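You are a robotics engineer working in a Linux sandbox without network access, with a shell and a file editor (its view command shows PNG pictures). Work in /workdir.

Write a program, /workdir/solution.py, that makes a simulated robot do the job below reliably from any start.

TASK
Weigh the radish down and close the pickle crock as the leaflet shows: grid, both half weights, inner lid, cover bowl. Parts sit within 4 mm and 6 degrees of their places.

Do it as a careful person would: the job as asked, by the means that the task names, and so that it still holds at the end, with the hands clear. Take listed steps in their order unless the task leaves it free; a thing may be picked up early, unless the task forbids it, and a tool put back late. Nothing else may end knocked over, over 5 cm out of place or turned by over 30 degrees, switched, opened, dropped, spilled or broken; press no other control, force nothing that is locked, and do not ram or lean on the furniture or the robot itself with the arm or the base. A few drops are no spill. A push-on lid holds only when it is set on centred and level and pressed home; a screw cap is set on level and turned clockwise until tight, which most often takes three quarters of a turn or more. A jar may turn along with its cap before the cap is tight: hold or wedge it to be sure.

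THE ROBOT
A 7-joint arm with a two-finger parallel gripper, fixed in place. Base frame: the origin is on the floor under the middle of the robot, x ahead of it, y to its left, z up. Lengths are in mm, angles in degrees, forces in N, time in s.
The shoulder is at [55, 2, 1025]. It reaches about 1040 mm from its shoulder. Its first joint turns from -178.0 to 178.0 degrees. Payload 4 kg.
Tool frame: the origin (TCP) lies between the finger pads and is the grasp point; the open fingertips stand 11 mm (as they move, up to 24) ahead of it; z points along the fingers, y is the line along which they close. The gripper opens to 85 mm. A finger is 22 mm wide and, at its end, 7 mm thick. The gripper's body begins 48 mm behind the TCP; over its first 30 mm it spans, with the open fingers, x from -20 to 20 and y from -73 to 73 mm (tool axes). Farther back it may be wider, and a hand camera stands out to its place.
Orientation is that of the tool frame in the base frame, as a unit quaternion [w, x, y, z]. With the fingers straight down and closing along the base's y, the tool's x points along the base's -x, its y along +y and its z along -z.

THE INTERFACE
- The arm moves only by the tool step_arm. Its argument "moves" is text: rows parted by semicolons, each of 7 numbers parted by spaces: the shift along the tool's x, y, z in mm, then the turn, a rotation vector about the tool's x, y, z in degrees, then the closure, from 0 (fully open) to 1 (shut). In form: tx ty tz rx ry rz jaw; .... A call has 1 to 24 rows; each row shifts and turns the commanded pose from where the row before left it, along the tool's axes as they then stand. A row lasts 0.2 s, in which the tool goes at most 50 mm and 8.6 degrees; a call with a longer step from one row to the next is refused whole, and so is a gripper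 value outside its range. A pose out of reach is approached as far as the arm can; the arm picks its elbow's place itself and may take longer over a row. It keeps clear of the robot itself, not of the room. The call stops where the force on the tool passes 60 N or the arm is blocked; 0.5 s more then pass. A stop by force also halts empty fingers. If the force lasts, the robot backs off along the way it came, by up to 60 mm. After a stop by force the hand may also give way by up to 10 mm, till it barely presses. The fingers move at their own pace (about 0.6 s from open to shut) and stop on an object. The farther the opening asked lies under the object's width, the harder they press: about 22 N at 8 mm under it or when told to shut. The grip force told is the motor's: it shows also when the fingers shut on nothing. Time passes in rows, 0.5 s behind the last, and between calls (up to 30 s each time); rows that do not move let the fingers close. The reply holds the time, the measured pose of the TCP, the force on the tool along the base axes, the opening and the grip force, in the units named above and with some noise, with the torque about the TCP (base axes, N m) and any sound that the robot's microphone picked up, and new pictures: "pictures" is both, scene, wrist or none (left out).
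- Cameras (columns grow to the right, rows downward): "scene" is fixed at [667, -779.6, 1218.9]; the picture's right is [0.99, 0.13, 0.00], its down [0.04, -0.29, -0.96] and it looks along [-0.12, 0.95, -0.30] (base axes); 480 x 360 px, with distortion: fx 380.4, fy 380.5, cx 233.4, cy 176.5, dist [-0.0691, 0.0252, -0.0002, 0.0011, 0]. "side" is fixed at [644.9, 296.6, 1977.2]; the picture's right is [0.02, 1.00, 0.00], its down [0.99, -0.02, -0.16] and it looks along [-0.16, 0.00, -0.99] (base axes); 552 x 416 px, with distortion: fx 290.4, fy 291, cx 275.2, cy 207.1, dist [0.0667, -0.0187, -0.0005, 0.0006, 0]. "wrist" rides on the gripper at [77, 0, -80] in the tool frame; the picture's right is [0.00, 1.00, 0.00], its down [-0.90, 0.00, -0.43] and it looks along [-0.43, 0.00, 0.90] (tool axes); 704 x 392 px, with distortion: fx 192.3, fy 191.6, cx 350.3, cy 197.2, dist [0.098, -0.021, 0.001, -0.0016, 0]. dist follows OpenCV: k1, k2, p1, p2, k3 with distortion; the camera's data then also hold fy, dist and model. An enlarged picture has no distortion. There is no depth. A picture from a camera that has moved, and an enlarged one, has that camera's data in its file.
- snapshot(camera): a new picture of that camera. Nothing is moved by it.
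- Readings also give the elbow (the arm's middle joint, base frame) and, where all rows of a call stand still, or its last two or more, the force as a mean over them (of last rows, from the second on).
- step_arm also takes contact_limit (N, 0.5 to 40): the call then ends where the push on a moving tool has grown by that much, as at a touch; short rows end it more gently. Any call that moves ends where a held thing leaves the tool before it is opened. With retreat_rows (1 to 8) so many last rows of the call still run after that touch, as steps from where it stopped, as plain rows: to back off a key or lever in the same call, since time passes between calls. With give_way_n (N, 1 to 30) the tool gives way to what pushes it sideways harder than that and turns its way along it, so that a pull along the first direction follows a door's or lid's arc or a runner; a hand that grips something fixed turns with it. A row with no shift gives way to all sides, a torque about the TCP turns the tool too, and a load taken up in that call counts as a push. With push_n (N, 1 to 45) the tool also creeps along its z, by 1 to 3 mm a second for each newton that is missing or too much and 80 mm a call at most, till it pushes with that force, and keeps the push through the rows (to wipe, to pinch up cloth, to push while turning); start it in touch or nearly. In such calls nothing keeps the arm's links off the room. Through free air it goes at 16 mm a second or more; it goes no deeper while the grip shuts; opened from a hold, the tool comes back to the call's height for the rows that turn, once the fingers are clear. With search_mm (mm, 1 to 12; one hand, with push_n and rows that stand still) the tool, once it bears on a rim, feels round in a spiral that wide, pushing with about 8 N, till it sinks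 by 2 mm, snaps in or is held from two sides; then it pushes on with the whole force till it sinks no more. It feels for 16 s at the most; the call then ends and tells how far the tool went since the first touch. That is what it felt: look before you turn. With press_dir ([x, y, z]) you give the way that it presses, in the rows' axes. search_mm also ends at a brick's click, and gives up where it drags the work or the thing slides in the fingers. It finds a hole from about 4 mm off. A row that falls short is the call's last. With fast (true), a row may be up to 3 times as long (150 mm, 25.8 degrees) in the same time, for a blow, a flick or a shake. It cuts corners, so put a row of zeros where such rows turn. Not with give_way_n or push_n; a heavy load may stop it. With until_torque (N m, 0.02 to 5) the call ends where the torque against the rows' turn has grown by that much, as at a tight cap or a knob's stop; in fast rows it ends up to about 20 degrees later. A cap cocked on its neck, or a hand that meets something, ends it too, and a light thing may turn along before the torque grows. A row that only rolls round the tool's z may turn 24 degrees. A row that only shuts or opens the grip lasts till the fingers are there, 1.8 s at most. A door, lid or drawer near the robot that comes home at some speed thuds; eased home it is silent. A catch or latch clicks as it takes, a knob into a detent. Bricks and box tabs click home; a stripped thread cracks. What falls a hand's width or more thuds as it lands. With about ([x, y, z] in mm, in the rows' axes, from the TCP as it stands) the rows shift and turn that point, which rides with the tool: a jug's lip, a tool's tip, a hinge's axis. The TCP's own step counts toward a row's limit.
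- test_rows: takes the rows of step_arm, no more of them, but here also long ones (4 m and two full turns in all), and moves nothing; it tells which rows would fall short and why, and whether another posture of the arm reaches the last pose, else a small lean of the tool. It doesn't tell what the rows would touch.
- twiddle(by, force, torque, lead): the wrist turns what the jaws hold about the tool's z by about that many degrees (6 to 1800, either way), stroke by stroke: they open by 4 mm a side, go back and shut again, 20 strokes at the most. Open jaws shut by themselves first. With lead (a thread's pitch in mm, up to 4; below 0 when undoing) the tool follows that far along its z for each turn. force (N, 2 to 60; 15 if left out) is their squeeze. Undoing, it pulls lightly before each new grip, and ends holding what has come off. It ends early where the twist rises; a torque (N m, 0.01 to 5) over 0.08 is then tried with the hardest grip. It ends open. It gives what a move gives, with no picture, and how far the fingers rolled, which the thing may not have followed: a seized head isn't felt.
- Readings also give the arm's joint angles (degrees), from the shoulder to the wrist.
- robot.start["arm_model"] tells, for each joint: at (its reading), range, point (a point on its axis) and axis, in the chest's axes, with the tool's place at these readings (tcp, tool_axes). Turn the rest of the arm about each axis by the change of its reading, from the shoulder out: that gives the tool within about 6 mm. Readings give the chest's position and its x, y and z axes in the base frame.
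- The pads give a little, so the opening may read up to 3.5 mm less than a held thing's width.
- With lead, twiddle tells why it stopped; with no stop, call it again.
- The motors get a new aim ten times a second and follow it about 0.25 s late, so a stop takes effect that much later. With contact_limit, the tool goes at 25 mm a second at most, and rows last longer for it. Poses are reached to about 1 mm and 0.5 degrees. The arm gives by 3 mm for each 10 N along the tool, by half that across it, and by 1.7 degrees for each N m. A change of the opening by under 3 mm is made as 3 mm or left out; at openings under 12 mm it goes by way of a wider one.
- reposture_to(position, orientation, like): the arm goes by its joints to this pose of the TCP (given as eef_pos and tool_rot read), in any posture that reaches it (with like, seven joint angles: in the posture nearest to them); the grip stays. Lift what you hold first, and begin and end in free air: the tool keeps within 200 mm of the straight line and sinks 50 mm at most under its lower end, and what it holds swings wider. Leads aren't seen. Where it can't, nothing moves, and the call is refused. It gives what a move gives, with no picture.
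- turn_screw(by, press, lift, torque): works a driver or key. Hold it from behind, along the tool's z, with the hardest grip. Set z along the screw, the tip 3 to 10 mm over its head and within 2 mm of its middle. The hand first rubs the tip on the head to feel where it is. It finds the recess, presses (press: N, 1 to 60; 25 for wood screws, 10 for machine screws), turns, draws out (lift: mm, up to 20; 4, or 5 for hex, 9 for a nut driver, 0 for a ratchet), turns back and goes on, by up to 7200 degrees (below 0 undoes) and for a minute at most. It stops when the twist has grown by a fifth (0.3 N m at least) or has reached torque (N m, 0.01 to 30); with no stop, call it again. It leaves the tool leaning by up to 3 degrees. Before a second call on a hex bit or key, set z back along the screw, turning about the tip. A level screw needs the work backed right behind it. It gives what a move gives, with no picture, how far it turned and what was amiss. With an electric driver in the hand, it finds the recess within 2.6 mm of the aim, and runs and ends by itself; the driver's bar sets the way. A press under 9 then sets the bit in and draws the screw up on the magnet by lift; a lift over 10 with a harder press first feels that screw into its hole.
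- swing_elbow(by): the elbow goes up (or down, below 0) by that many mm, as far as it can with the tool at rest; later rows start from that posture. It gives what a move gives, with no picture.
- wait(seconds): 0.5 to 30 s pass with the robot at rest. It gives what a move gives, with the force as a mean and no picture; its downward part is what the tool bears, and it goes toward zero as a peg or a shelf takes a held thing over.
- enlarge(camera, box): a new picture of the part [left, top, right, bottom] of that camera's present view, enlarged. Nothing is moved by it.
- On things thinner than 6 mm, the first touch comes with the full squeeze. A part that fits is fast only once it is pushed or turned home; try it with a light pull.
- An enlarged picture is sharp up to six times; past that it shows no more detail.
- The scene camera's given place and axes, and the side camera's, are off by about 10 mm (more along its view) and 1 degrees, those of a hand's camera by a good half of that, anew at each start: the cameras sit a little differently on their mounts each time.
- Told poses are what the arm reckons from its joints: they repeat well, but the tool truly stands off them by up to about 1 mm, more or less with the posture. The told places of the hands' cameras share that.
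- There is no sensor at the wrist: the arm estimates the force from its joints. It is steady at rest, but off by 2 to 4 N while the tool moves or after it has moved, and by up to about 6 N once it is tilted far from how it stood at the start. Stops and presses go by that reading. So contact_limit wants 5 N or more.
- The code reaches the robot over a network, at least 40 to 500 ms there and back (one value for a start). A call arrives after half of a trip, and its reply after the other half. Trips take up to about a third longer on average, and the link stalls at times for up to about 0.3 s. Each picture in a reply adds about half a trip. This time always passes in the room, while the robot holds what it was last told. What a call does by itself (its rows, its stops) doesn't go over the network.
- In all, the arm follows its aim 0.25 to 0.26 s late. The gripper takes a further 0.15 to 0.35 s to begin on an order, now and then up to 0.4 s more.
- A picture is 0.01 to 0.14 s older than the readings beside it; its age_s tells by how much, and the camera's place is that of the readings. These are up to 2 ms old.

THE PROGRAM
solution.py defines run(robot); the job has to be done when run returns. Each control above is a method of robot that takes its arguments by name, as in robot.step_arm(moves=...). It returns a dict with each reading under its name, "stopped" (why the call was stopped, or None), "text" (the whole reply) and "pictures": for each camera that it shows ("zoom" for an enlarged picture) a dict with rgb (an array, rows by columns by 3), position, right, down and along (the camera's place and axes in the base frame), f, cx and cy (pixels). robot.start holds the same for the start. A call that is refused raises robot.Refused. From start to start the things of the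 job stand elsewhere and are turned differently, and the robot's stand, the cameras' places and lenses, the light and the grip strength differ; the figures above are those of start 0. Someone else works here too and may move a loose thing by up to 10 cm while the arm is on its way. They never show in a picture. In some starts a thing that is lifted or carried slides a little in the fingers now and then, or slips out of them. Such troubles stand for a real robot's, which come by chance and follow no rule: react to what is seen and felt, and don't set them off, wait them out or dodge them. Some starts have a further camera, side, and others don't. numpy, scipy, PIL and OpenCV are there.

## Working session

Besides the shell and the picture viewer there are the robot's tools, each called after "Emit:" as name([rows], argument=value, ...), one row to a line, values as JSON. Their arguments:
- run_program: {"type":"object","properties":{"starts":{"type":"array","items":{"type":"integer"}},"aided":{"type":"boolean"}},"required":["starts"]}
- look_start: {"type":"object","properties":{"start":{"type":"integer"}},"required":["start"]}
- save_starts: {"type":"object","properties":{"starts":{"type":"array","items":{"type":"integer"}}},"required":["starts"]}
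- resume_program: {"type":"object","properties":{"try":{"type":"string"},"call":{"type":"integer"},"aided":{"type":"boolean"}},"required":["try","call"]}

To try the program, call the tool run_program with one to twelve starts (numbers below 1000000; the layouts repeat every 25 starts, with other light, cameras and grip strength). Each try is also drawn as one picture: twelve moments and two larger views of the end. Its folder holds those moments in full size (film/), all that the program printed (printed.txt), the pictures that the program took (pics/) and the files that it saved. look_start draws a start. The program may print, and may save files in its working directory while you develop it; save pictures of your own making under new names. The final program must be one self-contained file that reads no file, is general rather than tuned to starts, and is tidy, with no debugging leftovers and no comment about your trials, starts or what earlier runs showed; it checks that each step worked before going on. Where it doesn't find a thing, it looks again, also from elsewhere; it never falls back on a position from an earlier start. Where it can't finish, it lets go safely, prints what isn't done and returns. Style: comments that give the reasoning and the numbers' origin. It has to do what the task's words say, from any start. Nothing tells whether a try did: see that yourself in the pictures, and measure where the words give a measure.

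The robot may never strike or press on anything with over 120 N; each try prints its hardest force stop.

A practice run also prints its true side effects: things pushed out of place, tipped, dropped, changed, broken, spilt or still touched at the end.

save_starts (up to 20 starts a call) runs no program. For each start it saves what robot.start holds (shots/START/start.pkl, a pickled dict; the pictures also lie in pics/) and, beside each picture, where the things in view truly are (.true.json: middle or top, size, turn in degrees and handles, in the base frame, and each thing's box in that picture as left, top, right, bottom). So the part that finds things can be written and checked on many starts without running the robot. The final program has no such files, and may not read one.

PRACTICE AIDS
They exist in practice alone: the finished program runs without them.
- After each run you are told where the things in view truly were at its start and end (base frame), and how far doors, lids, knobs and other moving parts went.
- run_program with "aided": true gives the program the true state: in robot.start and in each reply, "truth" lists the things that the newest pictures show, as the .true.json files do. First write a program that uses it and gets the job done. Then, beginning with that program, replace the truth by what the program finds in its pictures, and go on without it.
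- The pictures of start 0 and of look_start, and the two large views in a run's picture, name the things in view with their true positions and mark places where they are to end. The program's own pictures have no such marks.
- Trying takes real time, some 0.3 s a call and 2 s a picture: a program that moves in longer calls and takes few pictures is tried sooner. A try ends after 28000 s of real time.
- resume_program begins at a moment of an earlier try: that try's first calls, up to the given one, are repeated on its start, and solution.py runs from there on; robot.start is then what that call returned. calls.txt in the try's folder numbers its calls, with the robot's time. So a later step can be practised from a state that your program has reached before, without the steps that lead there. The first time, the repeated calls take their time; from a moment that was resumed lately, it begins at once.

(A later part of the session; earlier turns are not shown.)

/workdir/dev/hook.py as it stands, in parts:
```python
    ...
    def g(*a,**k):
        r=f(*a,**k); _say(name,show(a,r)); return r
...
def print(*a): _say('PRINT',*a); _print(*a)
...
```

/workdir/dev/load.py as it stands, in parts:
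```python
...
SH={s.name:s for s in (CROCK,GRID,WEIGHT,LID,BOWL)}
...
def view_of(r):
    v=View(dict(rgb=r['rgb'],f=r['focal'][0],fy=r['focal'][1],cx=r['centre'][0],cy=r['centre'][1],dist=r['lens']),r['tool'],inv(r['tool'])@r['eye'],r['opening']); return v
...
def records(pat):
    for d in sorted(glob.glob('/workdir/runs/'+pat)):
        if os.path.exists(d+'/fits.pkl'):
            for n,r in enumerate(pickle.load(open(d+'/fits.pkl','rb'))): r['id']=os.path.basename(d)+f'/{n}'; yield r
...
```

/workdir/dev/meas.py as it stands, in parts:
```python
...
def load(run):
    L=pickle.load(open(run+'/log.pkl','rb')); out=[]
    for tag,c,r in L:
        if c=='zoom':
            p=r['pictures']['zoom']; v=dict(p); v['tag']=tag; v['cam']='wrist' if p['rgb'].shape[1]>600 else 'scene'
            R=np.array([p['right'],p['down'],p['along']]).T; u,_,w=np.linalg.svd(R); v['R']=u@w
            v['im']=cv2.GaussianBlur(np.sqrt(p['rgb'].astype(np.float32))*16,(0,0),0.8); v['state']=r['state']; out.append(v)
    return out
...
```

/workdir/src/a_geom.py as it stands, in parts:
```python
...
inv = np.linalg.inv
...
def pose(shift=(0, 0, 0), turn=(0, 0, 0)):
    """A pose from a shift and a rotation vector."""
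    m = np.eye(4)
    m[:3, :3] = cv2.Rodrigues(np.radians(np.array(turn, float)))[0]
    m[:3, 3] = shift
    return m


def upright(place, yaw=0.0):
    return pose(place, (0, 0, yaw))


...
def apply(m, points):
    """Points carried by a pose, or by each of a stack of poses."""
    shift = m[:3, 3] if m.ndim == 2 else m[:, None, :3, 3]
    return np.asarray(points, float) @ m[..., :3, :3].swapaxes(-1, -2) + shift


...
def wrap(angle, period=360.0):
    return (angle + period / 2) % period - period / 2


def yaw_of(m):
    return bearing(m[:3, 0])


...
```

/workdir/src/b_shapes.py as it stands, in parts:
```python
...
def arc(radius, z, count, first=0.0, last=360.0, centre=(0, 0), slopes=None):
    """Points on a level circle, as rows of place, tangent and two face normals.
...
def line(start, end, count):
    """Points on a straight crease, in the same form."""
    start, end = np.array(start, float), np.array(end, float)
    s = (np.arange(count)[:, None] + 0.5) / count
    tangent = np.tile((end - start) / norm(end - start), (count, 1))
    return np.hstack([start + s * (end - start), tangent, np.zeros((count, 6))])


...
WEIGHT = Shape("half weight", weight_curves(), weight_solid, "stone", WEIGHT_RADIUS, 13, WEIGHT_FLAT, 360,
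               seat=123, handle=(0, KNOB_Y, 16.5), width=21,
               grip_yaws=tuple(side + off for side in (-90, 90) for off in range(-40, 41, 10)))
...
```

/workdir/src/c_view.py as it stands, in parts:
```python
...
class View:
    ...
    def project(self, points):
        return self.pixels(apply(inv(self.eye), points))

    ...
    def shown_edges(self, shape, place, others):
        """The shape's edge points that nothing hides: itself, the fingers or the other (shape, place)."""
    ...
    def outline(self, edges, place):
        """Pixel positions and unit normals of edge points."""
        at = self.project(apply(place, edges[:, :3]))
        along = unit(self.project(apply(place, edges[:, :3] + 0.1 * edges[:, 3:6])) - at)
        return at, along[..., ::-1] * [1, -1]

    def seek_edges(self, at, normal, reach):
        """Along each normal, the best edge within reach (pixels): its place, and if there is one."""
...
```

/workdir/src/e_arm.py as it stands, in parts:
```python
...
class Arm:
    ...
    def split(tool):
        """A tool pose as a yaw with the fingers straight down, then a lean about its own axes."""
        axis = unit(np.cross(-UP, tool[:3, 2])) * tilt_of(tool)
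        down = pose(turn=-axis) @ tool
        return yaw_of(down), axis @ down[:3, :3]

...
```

View /workdir/tmp/m.png

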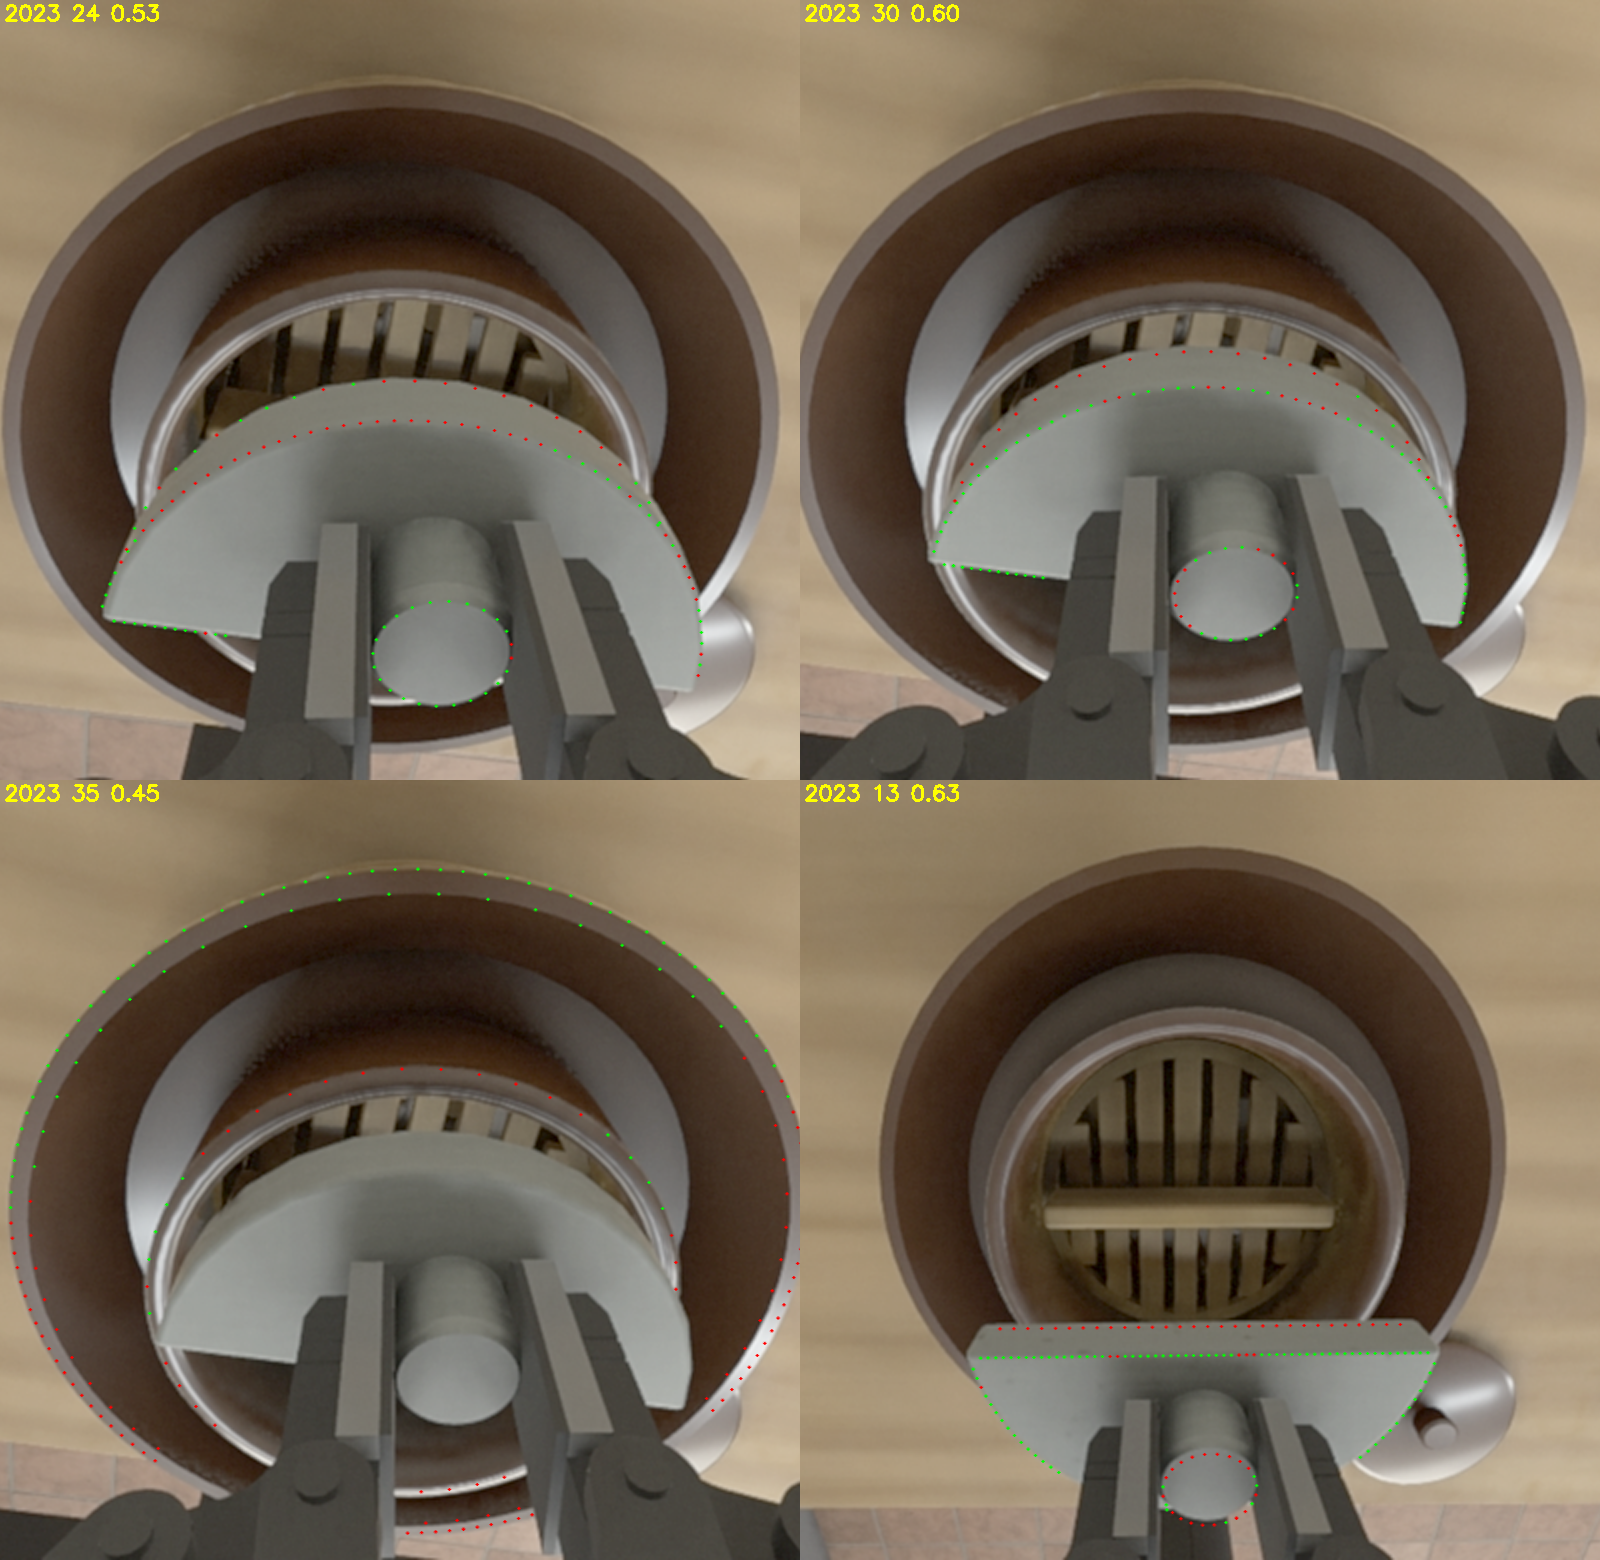

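```bash
cd /workdir && cat > dev/e4.py <<'E'
# joint refinement of the weight's dimensions
exec(open('/workdir/dev/load.py').read())
from scipy.sparse import lil_matrix
R=[r for r in records('01[3-9]*') if r['shape']=='half weight' and not r.get('kind') and r['share']>.5 and (r['pivot'] is not None or r['result'][2,3]<745)]
hand=[r for r in R if r['pivot'] is not None][::2]; tab=[r for r in R if r['pivot'] is None][::2]
R=hand+tab; print(len(hand),len(tab))
names='r_top z_top f_top r_bot z_bot f_bot ky kr kz  r_far f_far kr_far'.split()
q=np.array([49.8,13.3,5.4,49.8,.4,5.4,25,9.2,32,49.8,5.4,9.2])
def model(q,eye):
    a=arc(1,0,24); far=(apply(np.eye(4),a[:,:3])[:,:2]*((eye[:2]-[0,25])[None]-9*a[:,:2])).sum(1)<0
    k=a.copy(); k[:,:3]=a[:,:3]*np.where(far,q[11],q[7])[:,None]+[0,q[6],q[8]]
    a=arc(1,0,60,8,172); far=(a[:,:2]*(eye[:2]-50*a[:,:2])).sum(1)<0
    t=a.copy(); t[:,:3]=a[:,:3]*np.where(far,q[9],q[0])[:,None]+[0,0,q[1]]
    f=q[10] if eye[1]>5 else q[2]
    return np.vstack([k,t,line((-48,f,q[1]),(48,f,q[1]),60),arc(q[3],q[4],30,8,172),line((-48,q[5],q[4]),(48,q[5],q[4]),30)])
grp=np.r_[[0]*24,[1]*60,[2]*60,[3]*30,[4]*30]
V=[view_of(r) for r in R]; P0=[]; 
for r in R:
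    P=r['result']
    if r['pivot'] is not None:
        # level it about the knob
        h=apply(P,[[0,25,20]])[0]; P=upright(h,yaw_of(P))@pose((0,-25,-20))
    P0.append(P)
X=np.zeros((len(R),4))
idx=[]
for r,v,P in zip(R,V,P0):
    e=v.shown_edges(WEIGHT,P,[(SH[a],b) for a,b in r['others']]); idx.append(np.array([np.abs(WEIGHT.edges-x).sum(1).argmin() for x in e]))
def pl(i,x): return P0[i]@pose(x[:3],(0,0,x[3]))
for it,reach in enumerate((1.6,1.3,1.0,.8,.8)):
    obs=[]
    for i,v in enumerate(V):
        P=pl(i,X[i]); eye=apply(inv(P),[v.eye[:3,3]])[0]; e=model(q,eye)[idx[i]]; at,n=v.outline(e,P)
        sc=v.focal[0]/np.median(apply(inv(v.eye)@P,e[:,:3])[:,2]); f,g=v.seek_edges(at,n,max(1.5,reach*sc)); obs.append((f[g],n[g],idx[i][g],sc,eye))
    def one(q,i,x):
        f,n,ix,sc,eye=obs[i]; P=pl(i,x); m=((V[i].project(apply(P,model(q,eye)[ix,:3]))-f)*n).sum(1)/sc/.3
        pr=[(P[2,3]-740)/.15,0] if R[i]['pivot'] is None else [x[2]/3,0]
        return np.r_[m,pr]
    for k in range(3):
        H=np.zeros((12,12)); g=np.zeros(12); keep=[]
        for i in range(len(R)):
            r0=one(q,i,X[i]); w=1/(1+r0**2); w[-2:]=1
            Jq=np.array([(one(q+.01*d,i,X[i])-r0)/.01 for d in np.eye(12)]).T; Jx=np.array([(one(q,i,X[i]+.01*d)-r0)/.01 for d in np.eye(4)]).T
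            A=inv(Jx.T@(w[:,None]*Jx)+.01*np.eye(4)); B=Jx.T@(w[:,None]*Jq); b=Jx.T@(w*r0)
            H+=Jq.T@(w[:,None]*Jq)-B.T@A@B; g+=Jq.T@(w*r0)-B.T@A@b; keep.append((A,B,b))
        H[8,8]+=1e5; g[8]+=1e5*(q[8]-31.7)
        dq=-np.linalg.solve(H+np.eye(12),g); q=q+dq
        for i,(A,B,b) in enumerate(keep): X[i]-=A@(b+B@dq)
    print(reach,dict(zip(names,q.round(2))))
    print('  inlier by group',[round(np.mean(np.concatenate([np.abs(one(q,i,X[i])[:-2][grp[obs[i][2]]==k])<1.2 for i in range(len(hand))])),2) for k in range(5)])
ys=np.array([[*apply(inv(V[i].tool)@pl(i,X[i]),[[0,q[6],22]])[0],wrap(yaw_of(pl(i,X[i]))-yaw_of(V[i].tool))] for i in range(len(hand))])
for s in (1,-1): m=np.sign(ys[:,3])==s; print('knob in tool, side',s,m.sum(),np.median(ys[m],0).round(2),ys[m].std(0).round(2))
E
python3 dev/e4.py
```

```text
76 75
1.6 {'r_top': 49.73, 'z_top': 13.09, 'f_top': 5.45, 'r_bot': 50.04, 'z_bot': 0.3, 'f_bot': 5.23, 'ky': 24.33, 'kr': 9.12, 'kz': 31.7, 'r_far': 49.87, 'f_far': 5.3, 'kr_far': 9.12}
  inlier by group [0.73, 0.67, 0.8, 0.75, 0.19]
1.3 {'r_top': 49.63, 'z_top': 13.16, 'f_top': 5.46, 'r_bot': 50.02, 'z_bot': 0.42, 'f_bot': 5.17, 'ky': 24.17, 'kr': 9.07, 'kz': 31.7, 'r_far': 49.85, 'f_far': 5.25, 'kr_far': 9.09}
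  inlier by group [0.83, 0.69, 0.82, 0.78, 0.18]
1.0 {'r_top': 49.58, 'z_top': 13.18, 'f_top': 5.46, 'r_bot': 49.99, 'z_bot': 0.41, 'f_bot': 5.15, 'ky': 24.12, 'kr': 9.05, 'kz': 31.7, 'r_far': 49.84, 'f_far': 5.21, 'kr_far': 9.09}
  inlier by group [0.84, 0.71, 0.82, 0.8, 0.19]
0.8 {'r_top': 49.55, 'z_top': 13.18, 'f_top': 5.45, 'r_bot': 49.97, 'z_bot': 0.34, 'f_bot': 5.15, 'ky': 24.11, 'kr': 9.05, 'kz': 31.7, 'r_far': 49.84, 'f_far': 5.2, 'kr_far': 9.09}
  inlier by group [0.84, 0.72, 0.83, 0.81, 0.2]
0.8 {'r_top': 49.54, 'z_top': 13.18, 'f_top': 5.45, 'r_bot': 49.95, 'z_bot': 0.25, 'f_bot': 5.14, 'ky': 24.1, 'kr': 9.05, 'kz': 31.7, 'r_far': 49.83, 'f_far': 5.19, 'kr_far': 9.09}
  inlier by group [0.85, 0.72, 0.83, 0.81, 0.22]
knob in tool, side 1 40 [ 0.14 -0.06 19.33 89.73] [0.82 0.16 1.02 8.85]
knob in tool, side -1 36 [ -0.76   0.02  18.2  -90.02] [0.86 0.1  0.94 4.63]
```

```bash
cd /workdir && ls && wc -l src/*.py && cat build.sh && cat src/a_geom.py src/b_shapes.py
```

```text
build.sh
dev
mont.py
old
ov.py
pics
runs
shots
solution.py
src
start0
tmp
   96 src/a_geom.py
  176 src/b_shapes.py
  178 src/c_view.py
   80 src/d_find.py
  121 src/e_arm.py
  407 src/f_job.py
 1058 total
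#!/bin/bash
cd /workdir; cat src/*.py > solution.py; [ "$1" = dev ] && cat dev/hook.py >> solution.py; python3 -c "import solution"
import itertools
from dataclasses import dataclass
from functools import cached_property, lru_cache

import cv2
import numpy as np
from scipy.optimize import least_squares
from scipy.spatial.transform import Rotation

# ---------------------------------------------------------------------------
# Poses: 4 x 4 matrices, mm and degrees
# ---------------------------------------------------------------------------

UP = np.array([0.0, 0.0, 1.0])
inv = np.linalg.inv
norm = np.linalg.norm


def pose(shift=(0, 0, 0), turn=(0, 0, 0)):
    """A pose from a shift and a rotation vector."""
    m = np.eye(4)
    m[:3, :3] = cv2.Rodrigues(np.radians(np.array(turn, float)))[0]
    m[:3, 3] = shift
    return m


def upright(place, yaw=0.0):
    return pose(place, (0, 0, yaw))


def fingers_down(place, yaw, pitch=0.0):
    """A tool pose with its x towards yaw; a pitch swings the fingers that way too."""
    return upright(place, yaw) @ pose(turn=(180, 0, 0)) @ pose(turn=(0, pitch, 0))


def apply(m, points):
    """Points carried by a pose, or by each of a stack of poses."""
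    shift = m[:3, 3] if m.ndim == 2 else m[:, None, :3, 3]
    return np.asarray(points, float) @ m[..., :3, :3].swapaxes(-1, -2) + shift


def turn_of(m):
    return Rotation.from_matrix(m[:3, :3]).as_rotvec(degrees=True)


def bearing(vector):
    return np.degrees(np.arctan2(vector[1], vector[0]))


def heading(yaw):
    return np.array([np.cos(np.radians(yaw)), np.sin(np.radians(yaw)), 0.0])


def wrap(angle, period=360.0):
    return (angle + period / 2) % period - period / 2


def yaw_of(m):
    return bearing(m[:3, 0])


def tilt_of(m):
    """The angle between a pose's z and the vertical, whether z points up or down."""
    return np.degrees(np.arccos(min(1.0, abs(m[2, 2]))))


def shifted(m, shift):
    """The pose moved along the base's axes."""
    return pose(shift) @ m


def at_height(m, z):
    return shifted(m, (z - m[2, 3]) * UP)


def gap(a, b):
    """The level distance between two poses."""
    return norm(a[:2, 3] - b[:2, 3])


def unit(vectors):
    return vectors / (norm(vectors, axis=-1, keepdims=True) + 1e-12)


def between(value, low, high):
    return (value > low) & (value < high)


def lattice(*ranges):
    return np.array(list(itertools.product(*ranges)), float)


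class Trouble(Exception):
    """A step did not work out; the message says what was seen or felt."""


# ---------------------------------------------------------------------------
# Shapes. Sizes are measured on enlarged pictures of the parts and of the hand.
# A part's frame stands on its underside, on the crock's axis once it is seated.
# ---------------------------------------------------------------------------

def arc(radius, z, count, first=0.0, last=360.0, centre=(0, 0), slopes=None):
    """Points on a level circle, as rows of place, tangent and two face normals.

    Without slopes the circle is a crease. With them (the elevations of the normals below
    and above it) it lies on a smooth surface and shows only where it is the outline.
    """
    a = np.radians(first + (last - first) * (np.arange(count) + 0.5) / count)
    out = np.c_[np.cos(a), np.sin(a), 0 * a]
    faces = [np.cos(s) * out + np.sin(s) * UP for s in np.radians(slopes or [])]
    return np.hstack([radius * out + [*centre, z], np.cross(UP, out),
                      *(faces or [np.zeros((count, 6))])])


def line(start, end, count):
    """Points on a straight crease, in the same form."""
    start, end = np.array(start, float), np.array(end, float)
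    s = (np.arange(count)[:, None] + 0.5) / count
    tangent = np.tile((end - start) / norm(end - start), (count, 1))
    return np.hstack([start + s * (end - start), tangent, np.zeros((count, 6))])


def turned_outline(profile, count):
    """The circles that can be the outline of a smooth body with this (radius, z) profile."""
    rise = np.diff(np.array(profile, float), axis=0)
    slopes = list(np.degrees(np.arctan2(-rise[:, 0], rise[:, 1])))
    return [arc(r, z, count, slopes=pair)
            for (r, z), pair in zip(profile[1:], zip(slopes, slopes[1:]))]


def radius_of(p, y=0.0):
    return np.hypot(p[..., 0], p[..., 1] - y)


@dataclass(eq=False)
class Shape:
    """What the camera and the hand need to know of a thing."""

    name: str
    curves: list            # its edges
    solid: object           # (points, margin) -> which of them lie in the grown body
    material: str = ""      # a key of View.tones
    radius: float = 0       # of its outline from above ...
    level: float = 0        # ... which lies at this height ...
    flat: float = -np.inf   # ... and is cut off straight below this y
    period: int = 0         # it looks the same after this turn; 0 if it is round
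    seat: float = 0         # its underside's height over the table when it is in place
    handle: tuple = (0, 0, 0)       # where the fingertips go: 3 mm over the handle's foot
    width: float = 0                # of the handle
    grip_yaws: tuple = tuple(range(0, 360, 30))     # of the tool's x, in its own frame
    grip_shifts: tuple = (0,)                       # along its x, for a long handle

    def __post_init__(self):
        self.edges = np.vstack(self.curves)


RIM_RADIUS, RIM_Z = 92.0, 154.0                 # the moat's outer rim
NECK_BORE, NECK_RADIUS, NECK_Z = 53.0, 58.0, 168.0
BAR_HALF, WEIGHT_FLAT, WEIGHT_RADIUS, KNOB_Y = 4.0, 5.0, 50.0, 25.0
BOWL_PROFILE = [(66.8, 0), (66.8, 44), (64.5, 52.5), (57, 62), (42, 70), (22, 74)]


def crock_solid(p, margin):
    r, z = radius_of(p), p[..., 2]
    outside = np.interp(z, [0, 40, 85, 122, 130, RIM_Z], [60, 79, 88, 70, 77, RIM_RADIUS]) + margin
    moat = between(r, NECK_RADIUS + margin, np.interp(z, [132, RIM_Z], [74, 88]) - margin) & (z > 132)
    top = np.where(r < NECK_RADIUS + margin, NECK_Z, RIM_Z)
    return between(r, NECK_BORE - margin, outside) & between(z, 0, top + margin) & ~moat


def grid_solid(p, margin):
    return (np.abs(p) < np.array([46, BAR_HALF, 28]) + margin).all(-1) & (p[..., 2] > 5)


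def weight_solid(p, margin):
    half = (radius_of(p) < WEIGHT_RADIUS + margin) & (p[..., 1] > WEIGHT_FLAT - margin)
    top = np.where(radius_of(p, KNOB_Y) < 10.5 + margin, 32, 13.5)
    return half & between(p[..., 2], -margin, top + margin)


def lid_solid(p, margin):
    top = np.where(radius_of(p) < 11.5 + margin, 30, 10.5)
    return (radius_of(p) < 58 + margin) & between(p[..., 2], 7 - margin, top + margin)


def bowl_solid(p, margin):
    r, z = zip(*BOWL_PROFILE)
    return (radius_of(p) < np.interp(p[..., 2], z, r) + margin) & between(p[..., 2], -margin, 88 + margin)


def grid_curves():
    """The ring, the bar along x, and the slats across it: 8.5 mm wide, every 12.5 mm."""
    curves = [arc(50.5, 5, 70), arc(45.5, 5, 70)]
    for side in (1, -1):
        curves.append(line((-43, BAR_HALF * side, 26.8), (43, BAR_HALF * side, 26.8), 30))
        for x in side * np.array([4.25, 8.25, 16.75, 20.75, 29.25, 33.25]):
            end = np.sqrt(42 ** 2 - x ** 2) - 3
            curves += [line((x, 7 * half, 4.6), (x, end * half, 4.6), 5) for half in (1, -1)]
    return curves


def weight_curves():
    """The slab's upper and lower edges, which a bevel draws in a little, and the knob's top."""
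    curves = [arc(9.2, 32, 24, centre=(0, KNOB_Y))]
    for z, count in ((13.3, 60), (0.4, 30)):
        curves += [arc(49.8, z, count, 8, 172), line((-48, 5.4, z), (48, 5.4, z), count)]
    return curves


CROCK = Shape("crock", [arc(RIM_RADIUS - 0.2, RIM_Z + 0.3, 140), arc(87.6, RIM_Z + 0.3, 60),
                        arc(NECK_RADIUS, NECK_Z - 1.3, 50)],
              crock_solid, "glaze", RIM_RADIUS, RIM_Z)
GRID = Shape("grid", grid_curves(), grid_solid, "bamboo", 50.5, 5, period=180,
             seat=118, handle=(0, 0, 8), width=8, grip_yaws=(0, 180), grip_shifts=(0, -7, 7, -14, 14))
# The fingers only fit into the neck beside a weight's knob if they close roughly along its flat.
WEIGHT = Shape("half weight", weight_curves(), weight_solid, "stone", WEIGHT_RADIUS, 13, WEIGHT_FLAT, 360,
               seat=123, handle=(0, KNOB_Y, 16.5), width=21,
               grip_yaws=tuple(side + off for side in (-90, 90) for off in range(-40, 41, 10)))
LID = Shape("inner lid", [arc(58, 10.3, 110), arc(10, 30, 20), arc(12, 27.8, 20)], lid_solid, "glaze", 58, 10,
            seat=161, handle=(0, 0, 15), width=23.5)
BOWL = Shape("cover bowl", [*turned_outline(BOWL_PROFILE, 110), arc(67, 0.8, 70), arc(19.9, 88, 30),
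                            arc(23.7, 87, 30)], bowl_solid, "porcelain", 67, 44,
             seat=132, handle=(0, 0, 74), width=47.5)


def fingertip(opening):
    """How far the tips stand ahead of the TCP: the fingers swing on 57 mm links."""
    return np.sqrt(57.0 ** 2 - (opening / 2 - 5.8) ** 2) - 32.6


def finger_section(opening, z):
    """How far the fingers reach out at that tool z: along the tool's x, and along its y."""
    tip = fingertip(opening)
    heights = [-75, tip - 57, tip - 45, tip - 33, tip - 8, tip]
    return (np.interp(z, heights, [20, 19, 11, 11, 11, 11]),
            np.interp(z, heights, opening / 2 + np.array([76 - opening / 2, 35, 30, 15, 13, 8])))


def finger_shape(opening):
    """The pads' edges that face the wrist camera, and all of the hand that can hide things."""
    tip, curves = fingertip(opening), []
    root = tip - 37.5
    for side in (1, -1):
        # A pad is 22 by 7 mm; of these 7, the first 1.8 are dark rubber and the rest pale metal.
        inner, metal, outer = side * (opening / 2 + np.array([0.2, 1.8, 7]))
        curves += [line((11, metal, root + 1), (11, metal, tip - 6), 20),
                   line((11, outer, root + 1), (11, outer, tip - 6), 20),
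                   line((-11, inner, root + 1), (-11, inner, tip - 6), 20),
                   line((11, metal + side / 2, root), (11, outer - side / 2, root), 10),
                   line((9.5, inner + side, tip - 1.5), (9.5, outer - side, tip - 1.5), 10),
                   line((-5, inner, tip), (5, inner, tip), 8)]

    def solid(p, margin):
        x, y, z = np.abs(p[..., 0]), np.abs(p[..., 1]), p[..., 2]
        thick, wide = finger_section(opening, z)
        apart = (y > opening / 2 - margin) | (z < -48 + margin)
        return apart & (x < thick + margin) & (y < wide + margin) & (z < tip + margin)

    return Shape("fingers", curves, solid)


def hand_points(opening):
    """Points all over the hand, in the tool frame: the fingers, the body and what is bolted to it."""
    points = [lattice((-x, 0, x), (-y, 0, y), [z]) for z in np.linspace(-90, fingertip(opening), 24)
              for x, y in [finger_section(opening, z)]]
    boxes = [((-38, 38), (-38, 38), (-150, -90)),           # body
             ((38, 100), (-20, 20), (-127, -93)),           # wrist camera and its bracket
             ((-59, -32), (-18, 18), (-131, -90)),          # cable box
             ((-46, 80), (-46, 46), (-175, -150))]          # the arm's last link
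    return np.vstack(points + [lattice(*(np.linspace(*span, 5) for span in box)) for box in boxes])
```

```bash
cd /workdir && cat src/c_view.py src/d_find.py src/e_arm.py
```

```text
# ---------------------------------------------------------------------------
# Pictures, and fitting shapes to the edges in them
# ---------------------------------------------------------------------------

def sample(image, at):
    """The image's values at pixel positions (an array of shape n x m x 2)."""
    return cv2.remap(image.astype(np.float32), at.astype(np.float32), None, cv2.INTER_LINEAR,
                     borderMode=cv2.BORDER_REPLICATE)


def blurred(image, sigma):
    return cv2.GaussianBlur(image.astype(np.float32), (0, 0), sigma)


def ramp(value, zero, one):
    return np.clip((value - zero) / (one - zero), 0, 1)


def edge_field(image, blur):
    """Edge direction as a doubled angle (two channels), near unit length on clear edges.

    Strength is levelled off so that a faint outline counts as much as a highlight.
    """
    gx, gy = (cv2.Sobel(image, cv2.CV_32F, *d, scale=1 / 8) for d in ((1, 0), (0, 1)))
    field = blurred(np.dstack([(gx * gx - gy * gy).sum(-1), (2 * gx * gy).sum(-1),
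                               (gx * gx + gy * gy).sum(-1)]), blur)
    return field[..., :2] / (field[..., 2:] + 4)


class View:
    """One wrist picture, with the poses of the tool and of the camera (eye) that took it."""

    def __init__(self, picture, tool, mount, opening):
        self.rgb = np.asarray(picture["rgb"], np.float32)
        # The square root evens out contrast and grain between light and shade.
        self.image = blurred(16 * np.sqrt(self.rgb), 0.8)
        self.size = np.array(self.rgb.shape[1::-1])
        self.focal = np.array([picture["f"], picture.get("fy", picture["f"])])
        self.centre = np.array([picture["cx"], picture["cy"]])
        self.lens = picture.get("dist", np.zeros(5))
        self.tool, self.eye = tool, tool @ mount
        self.fingers = finger_shape(opening)

    def pixels(self, points):
        """Where points in the camera's frame appear; those outside the lens's field go far off."""
        z = np.maximum(points[..., 2], 1e-3)
        x, y = points[..., 0] / z, points[..., 1] / z
        k1, k2, p1, p2, _ = self.lens
        r2 = np.minimum(x * x + y * y, 4.5)
        k = 1 + k1 * r2 + k2 * r2 * r2
        bent = np.stack([x * k + 2 * p1 * x * y + p2 * (r2 + 2 * x * x),
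                         y * k + 2 * p2 * x * y + p1 * (r2 + 2 * y * y)], -1)
        return np.clip(bent * self.focal + self.centre, -1e4, 1e4)

    def project(self, points):
        return self.pixels(apply(inv(self.eye), points))

    def frames(self, pixels):
        return between(pixels, 3, self.size - 4).all(-1)

    def shown_edges(self, shape, place, others):
        """The shape's edge points that nothing hides: itself, the fingers or the other (shape, place)."""
        edges = shape.edges
        points = apply(place, edges[:, :3])
        sight = unit(self.eye[:3, 3] - points)
        own = sight @ place[:3, :3]
        smooth = edges[:, 6:].any(1)
        outline = (own * edges[:, 6:9]).sum(1) * (own * edges[:, 9:]).sum(1) <= 0
        shown = self.frames(self.project(points)) & (outline | ~smooth)
        rays = points[:, None] + sight[:, None] * np.arange(2.0, 190, 2.5)[:, None]
        shown &= ~shape.solid(apply(inv(place), rays), -0.8).any(1)
        for body, at in [(self.fingers, self.tool), *others]:
            if shape is not self.fingers:
                shown &= ~body.solid(apply(inv(at), rays), 0.7).any(1)
        return edges[shown]

    def outline(self, edges, place):
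        """Pixel positions and unit normals of edge points."""
        at = self.project(apply(place, edges[:, :3]))
        along = unit(self.project(apply(place, edges[:, :3] + 0.1 * edges[:, 3:6])) - at)
        return at, along[..., ::-1] * [1, -1]

    def seek_edges(self, at, normal, reach):
        """Along each normal, the best edge within reach (pixels): its place, and if there is one."""
        s = np.arange(-np.ceil(reach) - 1.5, np.ceil(reach) + 1.6, 0.5)
        lines = at[:, None] + normal[:, None] * s[:, None]
        along = (normal[:, ::-1] * [1, -1])[:, None]
        profile = np.mean([sample(self.image, lines + k * along) for k in range(-2, 3)], 0)
        slope = norm(profile[:, 2:] - profile[:, :-2], axis=-1)
        before, peak, after, s = slope[:, :-2], slope[:, 1:-1], slope[:, 2:], s[2:-2]
        merit = np.sqrt(peak) * np.exp(-(s / reach) ** 2) * ((peak >= before) & (peak > after) & (peak > 2))
        best = np.arange(len(at)), merit.argmax(1)
        bend = np.minimum((before - 2 * peak + after)[best], -1e-6)
        offset = s[best[1]] + np.clip(0.25 * (before - after)[best] / bend, -0.5, 0.5)
        return at + normal * offset[:, None], merit[best] > 0

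    def fit(self, shape, place, ranges, others=(), pivot=None):
        """Move a shape till its edges fall on the picture's.

        ranges: how far it may shift along and turn about the pivot's axes (its own, unless
        given), either way. Returns its place and the share of its edges that was found.
        """
        pivot = place if pivot is None else pivot
        body, ranges = inv(pivot) @ place, np.array(ranges, float)
        free = np.diag(ranges)[ranges > 0]

        def placing(x):
            move = x @ free
            return pivot @ pose(move[:3], move[3:]) @ body

        edges = self.shown_edges(shape, place, others)
        if len(edges) < 20:
            return place, 0.0
        scale = self.focal[0] / np.median(apply(inv(self.eye) @ place, edges[:, :3])[:, 2])   # pixels per mm
        # First guesses, spaced so that no edge lies much over 1 mm from where one of them puts it.
        at, normal = self.outline(edges, place)
        sweeps = [np.abs(((self.outline(edges, placing(x))[0] - at) * normal).sum(1)).max() / scale
                  for x in np.eye(len(free))]
        guesses = lattice(*(np.arange(-n, n + 1) / (n + 0.5) for n in (np.array(sweeps) / 2).astype(int)))
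        at, n = self.outline(edges, np.array([placing(x) for x in guesses]))
        doubled = np.dstack([n[..., 0] ** 2 - n[..., 1] ** 2, 2 * n[..., 0] * n[..., 1]])
        field = sample(edge_field(self.image, max(1.0, 0.6 * scale)), at)
        scores = ((field * doubled).sum(-1) * self.frames(at)).sum(-1)
        fits = [self.refine(shape, placing, x, others, scale) for x in guesses[np.argsort(-scores)[:4]]]
        return max(fits, key=lambda result: result[1])

    def refine(self, shape, placing, x, others, scale):
        """Least squares on the edges found near the shape's, in ever narrower bands."""
        for reach in (2.0, 1.2, 0.7, 0.6):
            edges = self.shown_edges(shape, placing(x), others)
            if len(edges) < 20:
                return placing(x), 0.0
            at, normal = self.outline(edges, placing(x))
            window = max(reach * scale, 1.5)
            found, good = self.seek_edges(at, normal, window)

            def misses(x):
                return ((self.project(apply(placing(x), edges[:, :3])) - found) * normal).sum(1)[good] / window

            def residuals(x):
                # A miss of over a third of the band is most likely another edge, so it counts little.
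                m = misses(x)
                return np.r_[np.sign(m) * np.sqrt(np.log1p((3 * m) ** 2)), 2 * x]

            x = least_squares(residuals, x, max_nfev=8, ftol=1e-4).x
        return placing(x), (np.abs(misses(x)) < 0.6).sum() / len(edges)

    @cached_property
    def tones(self):
        """Per pixel, how much it looks like each material, from 0 to 1.

        Colours are logarithms of ratios, taken against the wood nearby, so that neither the
        lamp's strength nor a colour cast matters. Wood is the yellowest large surface. Stone
        and porcelain lie 0.33 under it in green to blue and 0.24 in red to green, the floor
        0.25 in green to blue; in green, the brown glaze is 0.75 darker, porcelain 0.55 lighter.
        """
        red, green, blue = np.log(blurred(self.rgb, 1.0) + 4).transpose(2, 0, 1)
        lit = green > np.percentile(green, 35)
        bare = lit & (np.abs(green - blue - np.percentile((green - blue)[lit], 88) + 0.03) < 0.08)

        def against_wood(channel):
            total, count = (blurred(cv2.resize(m.astype(np.float32), None, fx=1 / 8, fy=1 / 8,
                                               interpolation=cv2.INTER_AREA), 4) for m in (channel * bare, bare))
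            wood = (total + 1e-3 * np.median(channel[bare])) / (count + 1e-3)
            return channel - cv2.resize(wood, channel.shape[::-1])

        warm, yellow, light = (against_wood(c) for c in (red - green, green - blue, green))
        grey = ramp(yellow, -0.1, -0.2) * ramp(warm, -0.05, -0.12)
        # Bamboo has the wood's colour; the grid tells by being stripy all over, not just along an edge.
        stripes = np.sqrt(blurred((green - blurred(green, 2.5)) ** 2, 2.5))
        stripy = ramp(stripes, 0.02, 0.045) * ramp(yellow, -0.16, -0.08) * ramp(blurred(light, 3), -0.9, -0.65)
        return {"wood": ramp(yellow, -0.17, -0.09) * ramp(warm, 0.22, 0.14) * ramp(light, -0.8, -0.55),
                "bamboo": ramp(blurred(stripy, 6), 0.65, 0.85),
                "stone": grey * ramp(light, 0.4, 0.25) * ramp(light, -0.8, -0.55),
                "porcelain": grey * ramp(light, -0.1, 0.15),
                "glaze": ramp(light, -0.2, -0.45) * ramp(warm, -0.22, -0.12)}


# ---------------------------------------------------------------------------
# Spotting things on the wooden table
# ---------------------------------------------------------------------------

CELL = 3.0          # mm per cell of a plan: about a pixel's size at survey height


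class Plan:
    """A picture laid out flat, as if all in it stood at one height."""

    def __init__(self, view, z):
        steps = CELL * np.arange(-190, 191)
        x, y = np.meshgrid(view.eye[0, 3] + steps, view.eye[1, 3] + steps)
        self.places = np.dstack([x, y, np.full_like(x, z)])
        self.pixels = view.project(self.places)
        self.shown = view.frames(self.pixels)

    def lay(self, image):
        return sample(image, self.pixels)


@lru_cache(maxsize=None)
def stencils(shape, yaw):
    """Filters for a thing's edges (two), for its inside and for the band of table round it."""
    count = int(shape.radius / CELL) + 10
    x, y = CELL * np.mgrid[-count:count + 1, -count:count + 1][::-1]
    outside = np.maximum(np.hypot(x, y) - shape.radius, shape.flat - np.dstack([x, y]) @ heading(yaw + 90)[:2])
    edges = shape.edges[np.abs(shape.edges[:, 2] - shape.level) < 5]
    points, along = (apply(upright((0, 0, 0), yaw), edges[:, k:k + 3]) for k in (0, 3))
    near = np.exp(-((x[..., None] - points[:, 0]) ** 2 + (y[..., None] - points[:, 1]) ** 2) / 5)
    near /= near.sum()
    inside, band = outside < -5, between(outside, 8, 26)
    return (near @ (along[:, 1] ** 2 - along[:, 0] ** 2), near @ (-2 * along[:, 0] * along[:, 1]),
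            inside / inside.sum(), band / band.sum())


def spot(view, shape, table):
    """The best few (score, place) for a thing standing on a table of that height.

    A good one has the thing's edges and material and has wood round it, which the drawings
    on the leaflet have not. Things in full view score 0.5 to 1, most other places under 0.3.
    """
    plan = Plan(view, table + shape.level)
    field = edge_field(plan.lay(view.image), 1.0)
    layers = [m * plan.shown for m in (field[..., 0], field[..., 1], plan.lay(view.tones[shape.material]),
                                       plan.lay(view.tones["wood"]))]
    yaws = range(0, shape.period or 1, 15)
    power = 0.3 if shape is GRID else 1         # from afar the grid's fine edges run together
    scores = []
    for yaw in yaws:
        a, b, inside, band = (cv2.filter2D(m, -1, k) for m, k in zip(layers, stencils(shape, yaw)))
        scores.append(ramp(a + b, 0, 1) ** power * inside * ramp(band, 0.1, 0.7))
    best, found = np.max(scores, axis=0), []
    for _ in range(3):
        cell = np.unravel_index(best.argmax(), best.shape)
        yaw = yaws[np.argmax([s[cell] for s in scores])]
        found.append((best[cell], upright([*plan.places[cell][:2], table], yaw)))
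        best[norm(plan.places - plan.places[cell], axis=-1) < 45] = 0
    return found


def likeness(view, shape, place):
    """How much the picture shows of the thing's material where the thing should be, from 0 to 1."""
    points = lattice(range(-60, 61, 4), range(-60, 61, 4), [shape.level])
    points = points[(radius_of(points) < 0.75 * shape.radius) & (points[:, 1] > shape.flat + 8)]
    return sample(view.tones[shape.material], view.project(apply(place, points))[None]).mean()


def table_bearing(views, table):
    """The direction of the longest straight border of the wood: the table's long edge."""
    points = []
    for view in views:
        plan = Plan(view, table)
        wood = blurred(plan.lay(view.tones["wood"]), 1.0)
        points.append(plan.places[between(wood, 0.3, 0.7) & plan.shown])
    points, angles = np.vstack(points), np.arange(0, 180, 0.5)
    votes = [np.unique(points @ heading(a + 90) // (2 * CELL), return_counts=True)[1].max() for a in angles]
    return angles[np.argmax(votes)]


# ---------------------------------------------------------------------------
# The arm
# ---------------------------------------------------------------------------

class Arm:
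    """Turns poses in the base frame into rows, and knows what the arm can reach."""

    def __init__(self, robot):
        self.robot = robot
        self.reading = robot.start
        self.aim = self.tool                    # the commanded pose, which rows start from
        self.asked_opening = 85.0
        model = robot.start["arm_model"]
        joints = np.array(model["point"], float)
        self.shoulder = np.array(robot.start["chest position"]) + [*joints[0, :2], joints[1, 2]]
        self.upper_arm = norm(joints[3] - joints[1])
        self.forearm = norm(joints[5] - joints[3])
        self.hand = norm(np.array(model["tcp"]) - joints[5])
        self.reach = self.upper_arm + self.forearm + self.hand / 2      # level, with the hand leaning by 30 degrees

    @property
    def tool(self):
        w, x, y, z = self.reading["tool_rot"]
        return pose(self.reading["eef_pos"], Rotation.from_quat([x, y, z, w]).as_rotvec(degrees=True))

    @property
    def opening(self):
        return self.reading["grip_width"]

    def wrist(self, tool):
        return tool[:3, 3] - self.hand * tool[:3, 2]

    def azimuth(self, place):
        return bearing(place - self.shoulder)

    @staticmethod
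    def split(tool):
        """A tool pose as a yaw with the fingers straight down, then a lean about its own axes."""
        axis = unit(np.cross(-UP, tool[:3, 2])) * tilt_of(tool)
        down = pose(turn=-axis) @ tool
        return yaw_of(down), axis @ down[:3, :3]

    def roll(self, tool):
        """About what the last joint reads in this pose: 0 with the camera outermost."""
        return wrap(self.split(tool)[0] - self.azimuth(self.wrist(tool)))

    def reaches(self, tool):
        """Whether the pose lies well inside the joints' ranges, with the elbow up."""
        span = self.wrist(tool) - self.shoulder
        d, a, b = norm(span), self.upper_arm, self.forearm
        # 15 mm short of full stretch the elbow is still bent by 23 degrees; at 255 mm it is 2 off
        # its other stop. The last joint ends at 178 degrees, and a swivelled elbow takes up to 15.
        if not 255 < d < a + b - 15 or abs(self.roll(tool)) > 162:
            return False
        along = span / d
        foot = (a * a - b * b + d * d) / (2 * d)
        elbow = foot * along + np.sqrt(a * a - foot * foot) * unit(UP - along * along[2])
        bend = np.degrees(np.arccos(np.clip((span - elbow) @ tool[:3, 2] / b, -1, 1)))
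        return bend < 111                       # the sixth joint ends at 117 degrees

    def path(self, start, goal, step=45.0):
        """Poses along the straight line to the goal, eased in and out. A held thing stays level."""
        (yaw, lean), (_, end_lean) = self.split(start), self.split(goal)
        # Turn the way that keeps the last joint between its stops, even if it is the longer one.
        swing = wrap(self.azimuth(self.wrist(goal)) - self.azimuth(self.wrist(start)))
        turn = self.roll(goal) - self.roll(start) + swing
        shift = goal[:3, 3] - start[:3, 3]
        size = max(norm(shift) / step, (abs(turn) + norm(end_lean - lean)) / 8.2)       # 8.6 degrees a row
        speeds = np.r_[0.3, 0.7, np.ones(int(size) - 1), 0.7, 0.3] if size > 2 else np.ones(int(size) + 1)
        return [fingers_down(start[:3, 3] + s * shift, yaw + s * turn) @ pose(turn=lean + s * (end_lean - lean))
                for s in np.cumsum(speeds) / speeds.sum()]

    def send(self, poses, **options):
        """One call through these poses. Returns why the arm did not get there, or None."""
        closure = 1 - self.asked_opening / 85
        steps = [inv(a) @ b for a, b in zip([self.aim, *poses], poses)]
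        rows = [" ".join(f"{v:.3f}" for v in (*s[:3, 3], *turn_of(s), closure)) for s in steps]
        self.reading = self.robot.step_arm(moves=";".join(rows), **options)
        miss = inv(poses[-1]) @ self.tool
        if self.reading["stopped"] or norm(miss[:3, 3]) > 5 or norm(turn_of(miss)) > 2.5:
            self.aim = self.tool
            return self.reading["stopped"] or "the arm fell short"
        # Each move lands about 0.4 mm off, anew each time, so only a part of a miss is lasting.
        self.aim = poses[-1] @ pose(0.3 * miss[:3, 3], 0.3 * turn_of(miss))
        return None

    def move(self, *goals, step=45.0, **options):
        """Go through the goals in turn. Returns why the arm stopped on the way, or None."""
        poses = [p for a, b in zip([self.aim, *goals], goals) for p in self.path(a, b, step)]
        for batch in np.array_split(poses, (len(poses) + 23) // 24):
            stopped = self.send(batch, **options)
            if stopped:
                return stopped
        return None

    def reposture(self, goal):
        """Go to a pose in free air by the joints, ending with the elbow up."""
        x, y, z, w = Rotation.from_matrix(goal[:3, :3]).as_quat().tolist()
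        like = np.array([self.azimuth(self.wrist(goal)), 10, 0, 95, 0, 70, self.roll(goal)])
        try:
            self.reading = self.robot.reposture_to(position=goal[:3, 3].tolist(), orientation=[w, x, y, z],
                                                   like=like.tolist())
        except self.robot.Refused as refusal:
            return str(refusal)
        self.aim = self.tool
        return self.reading["stopped"]

    def travel(self, goal):
        """Go through free air; if the rows run a joint into its stop, finish by the joints."""
        stopped = self.move(goal)
        if stopped and not self.reading["stopped"]:
            stopped = self.reposture(goal)
        if stopped:
            raise Trouble(f"stopped on the way ({stopped})")

    def set_opening(self, width):
        """Open or shut the fingers; a row that does only this lasts till they are there."""
        self.asked_opening = width
        self.send([self.aim] * 2)
```

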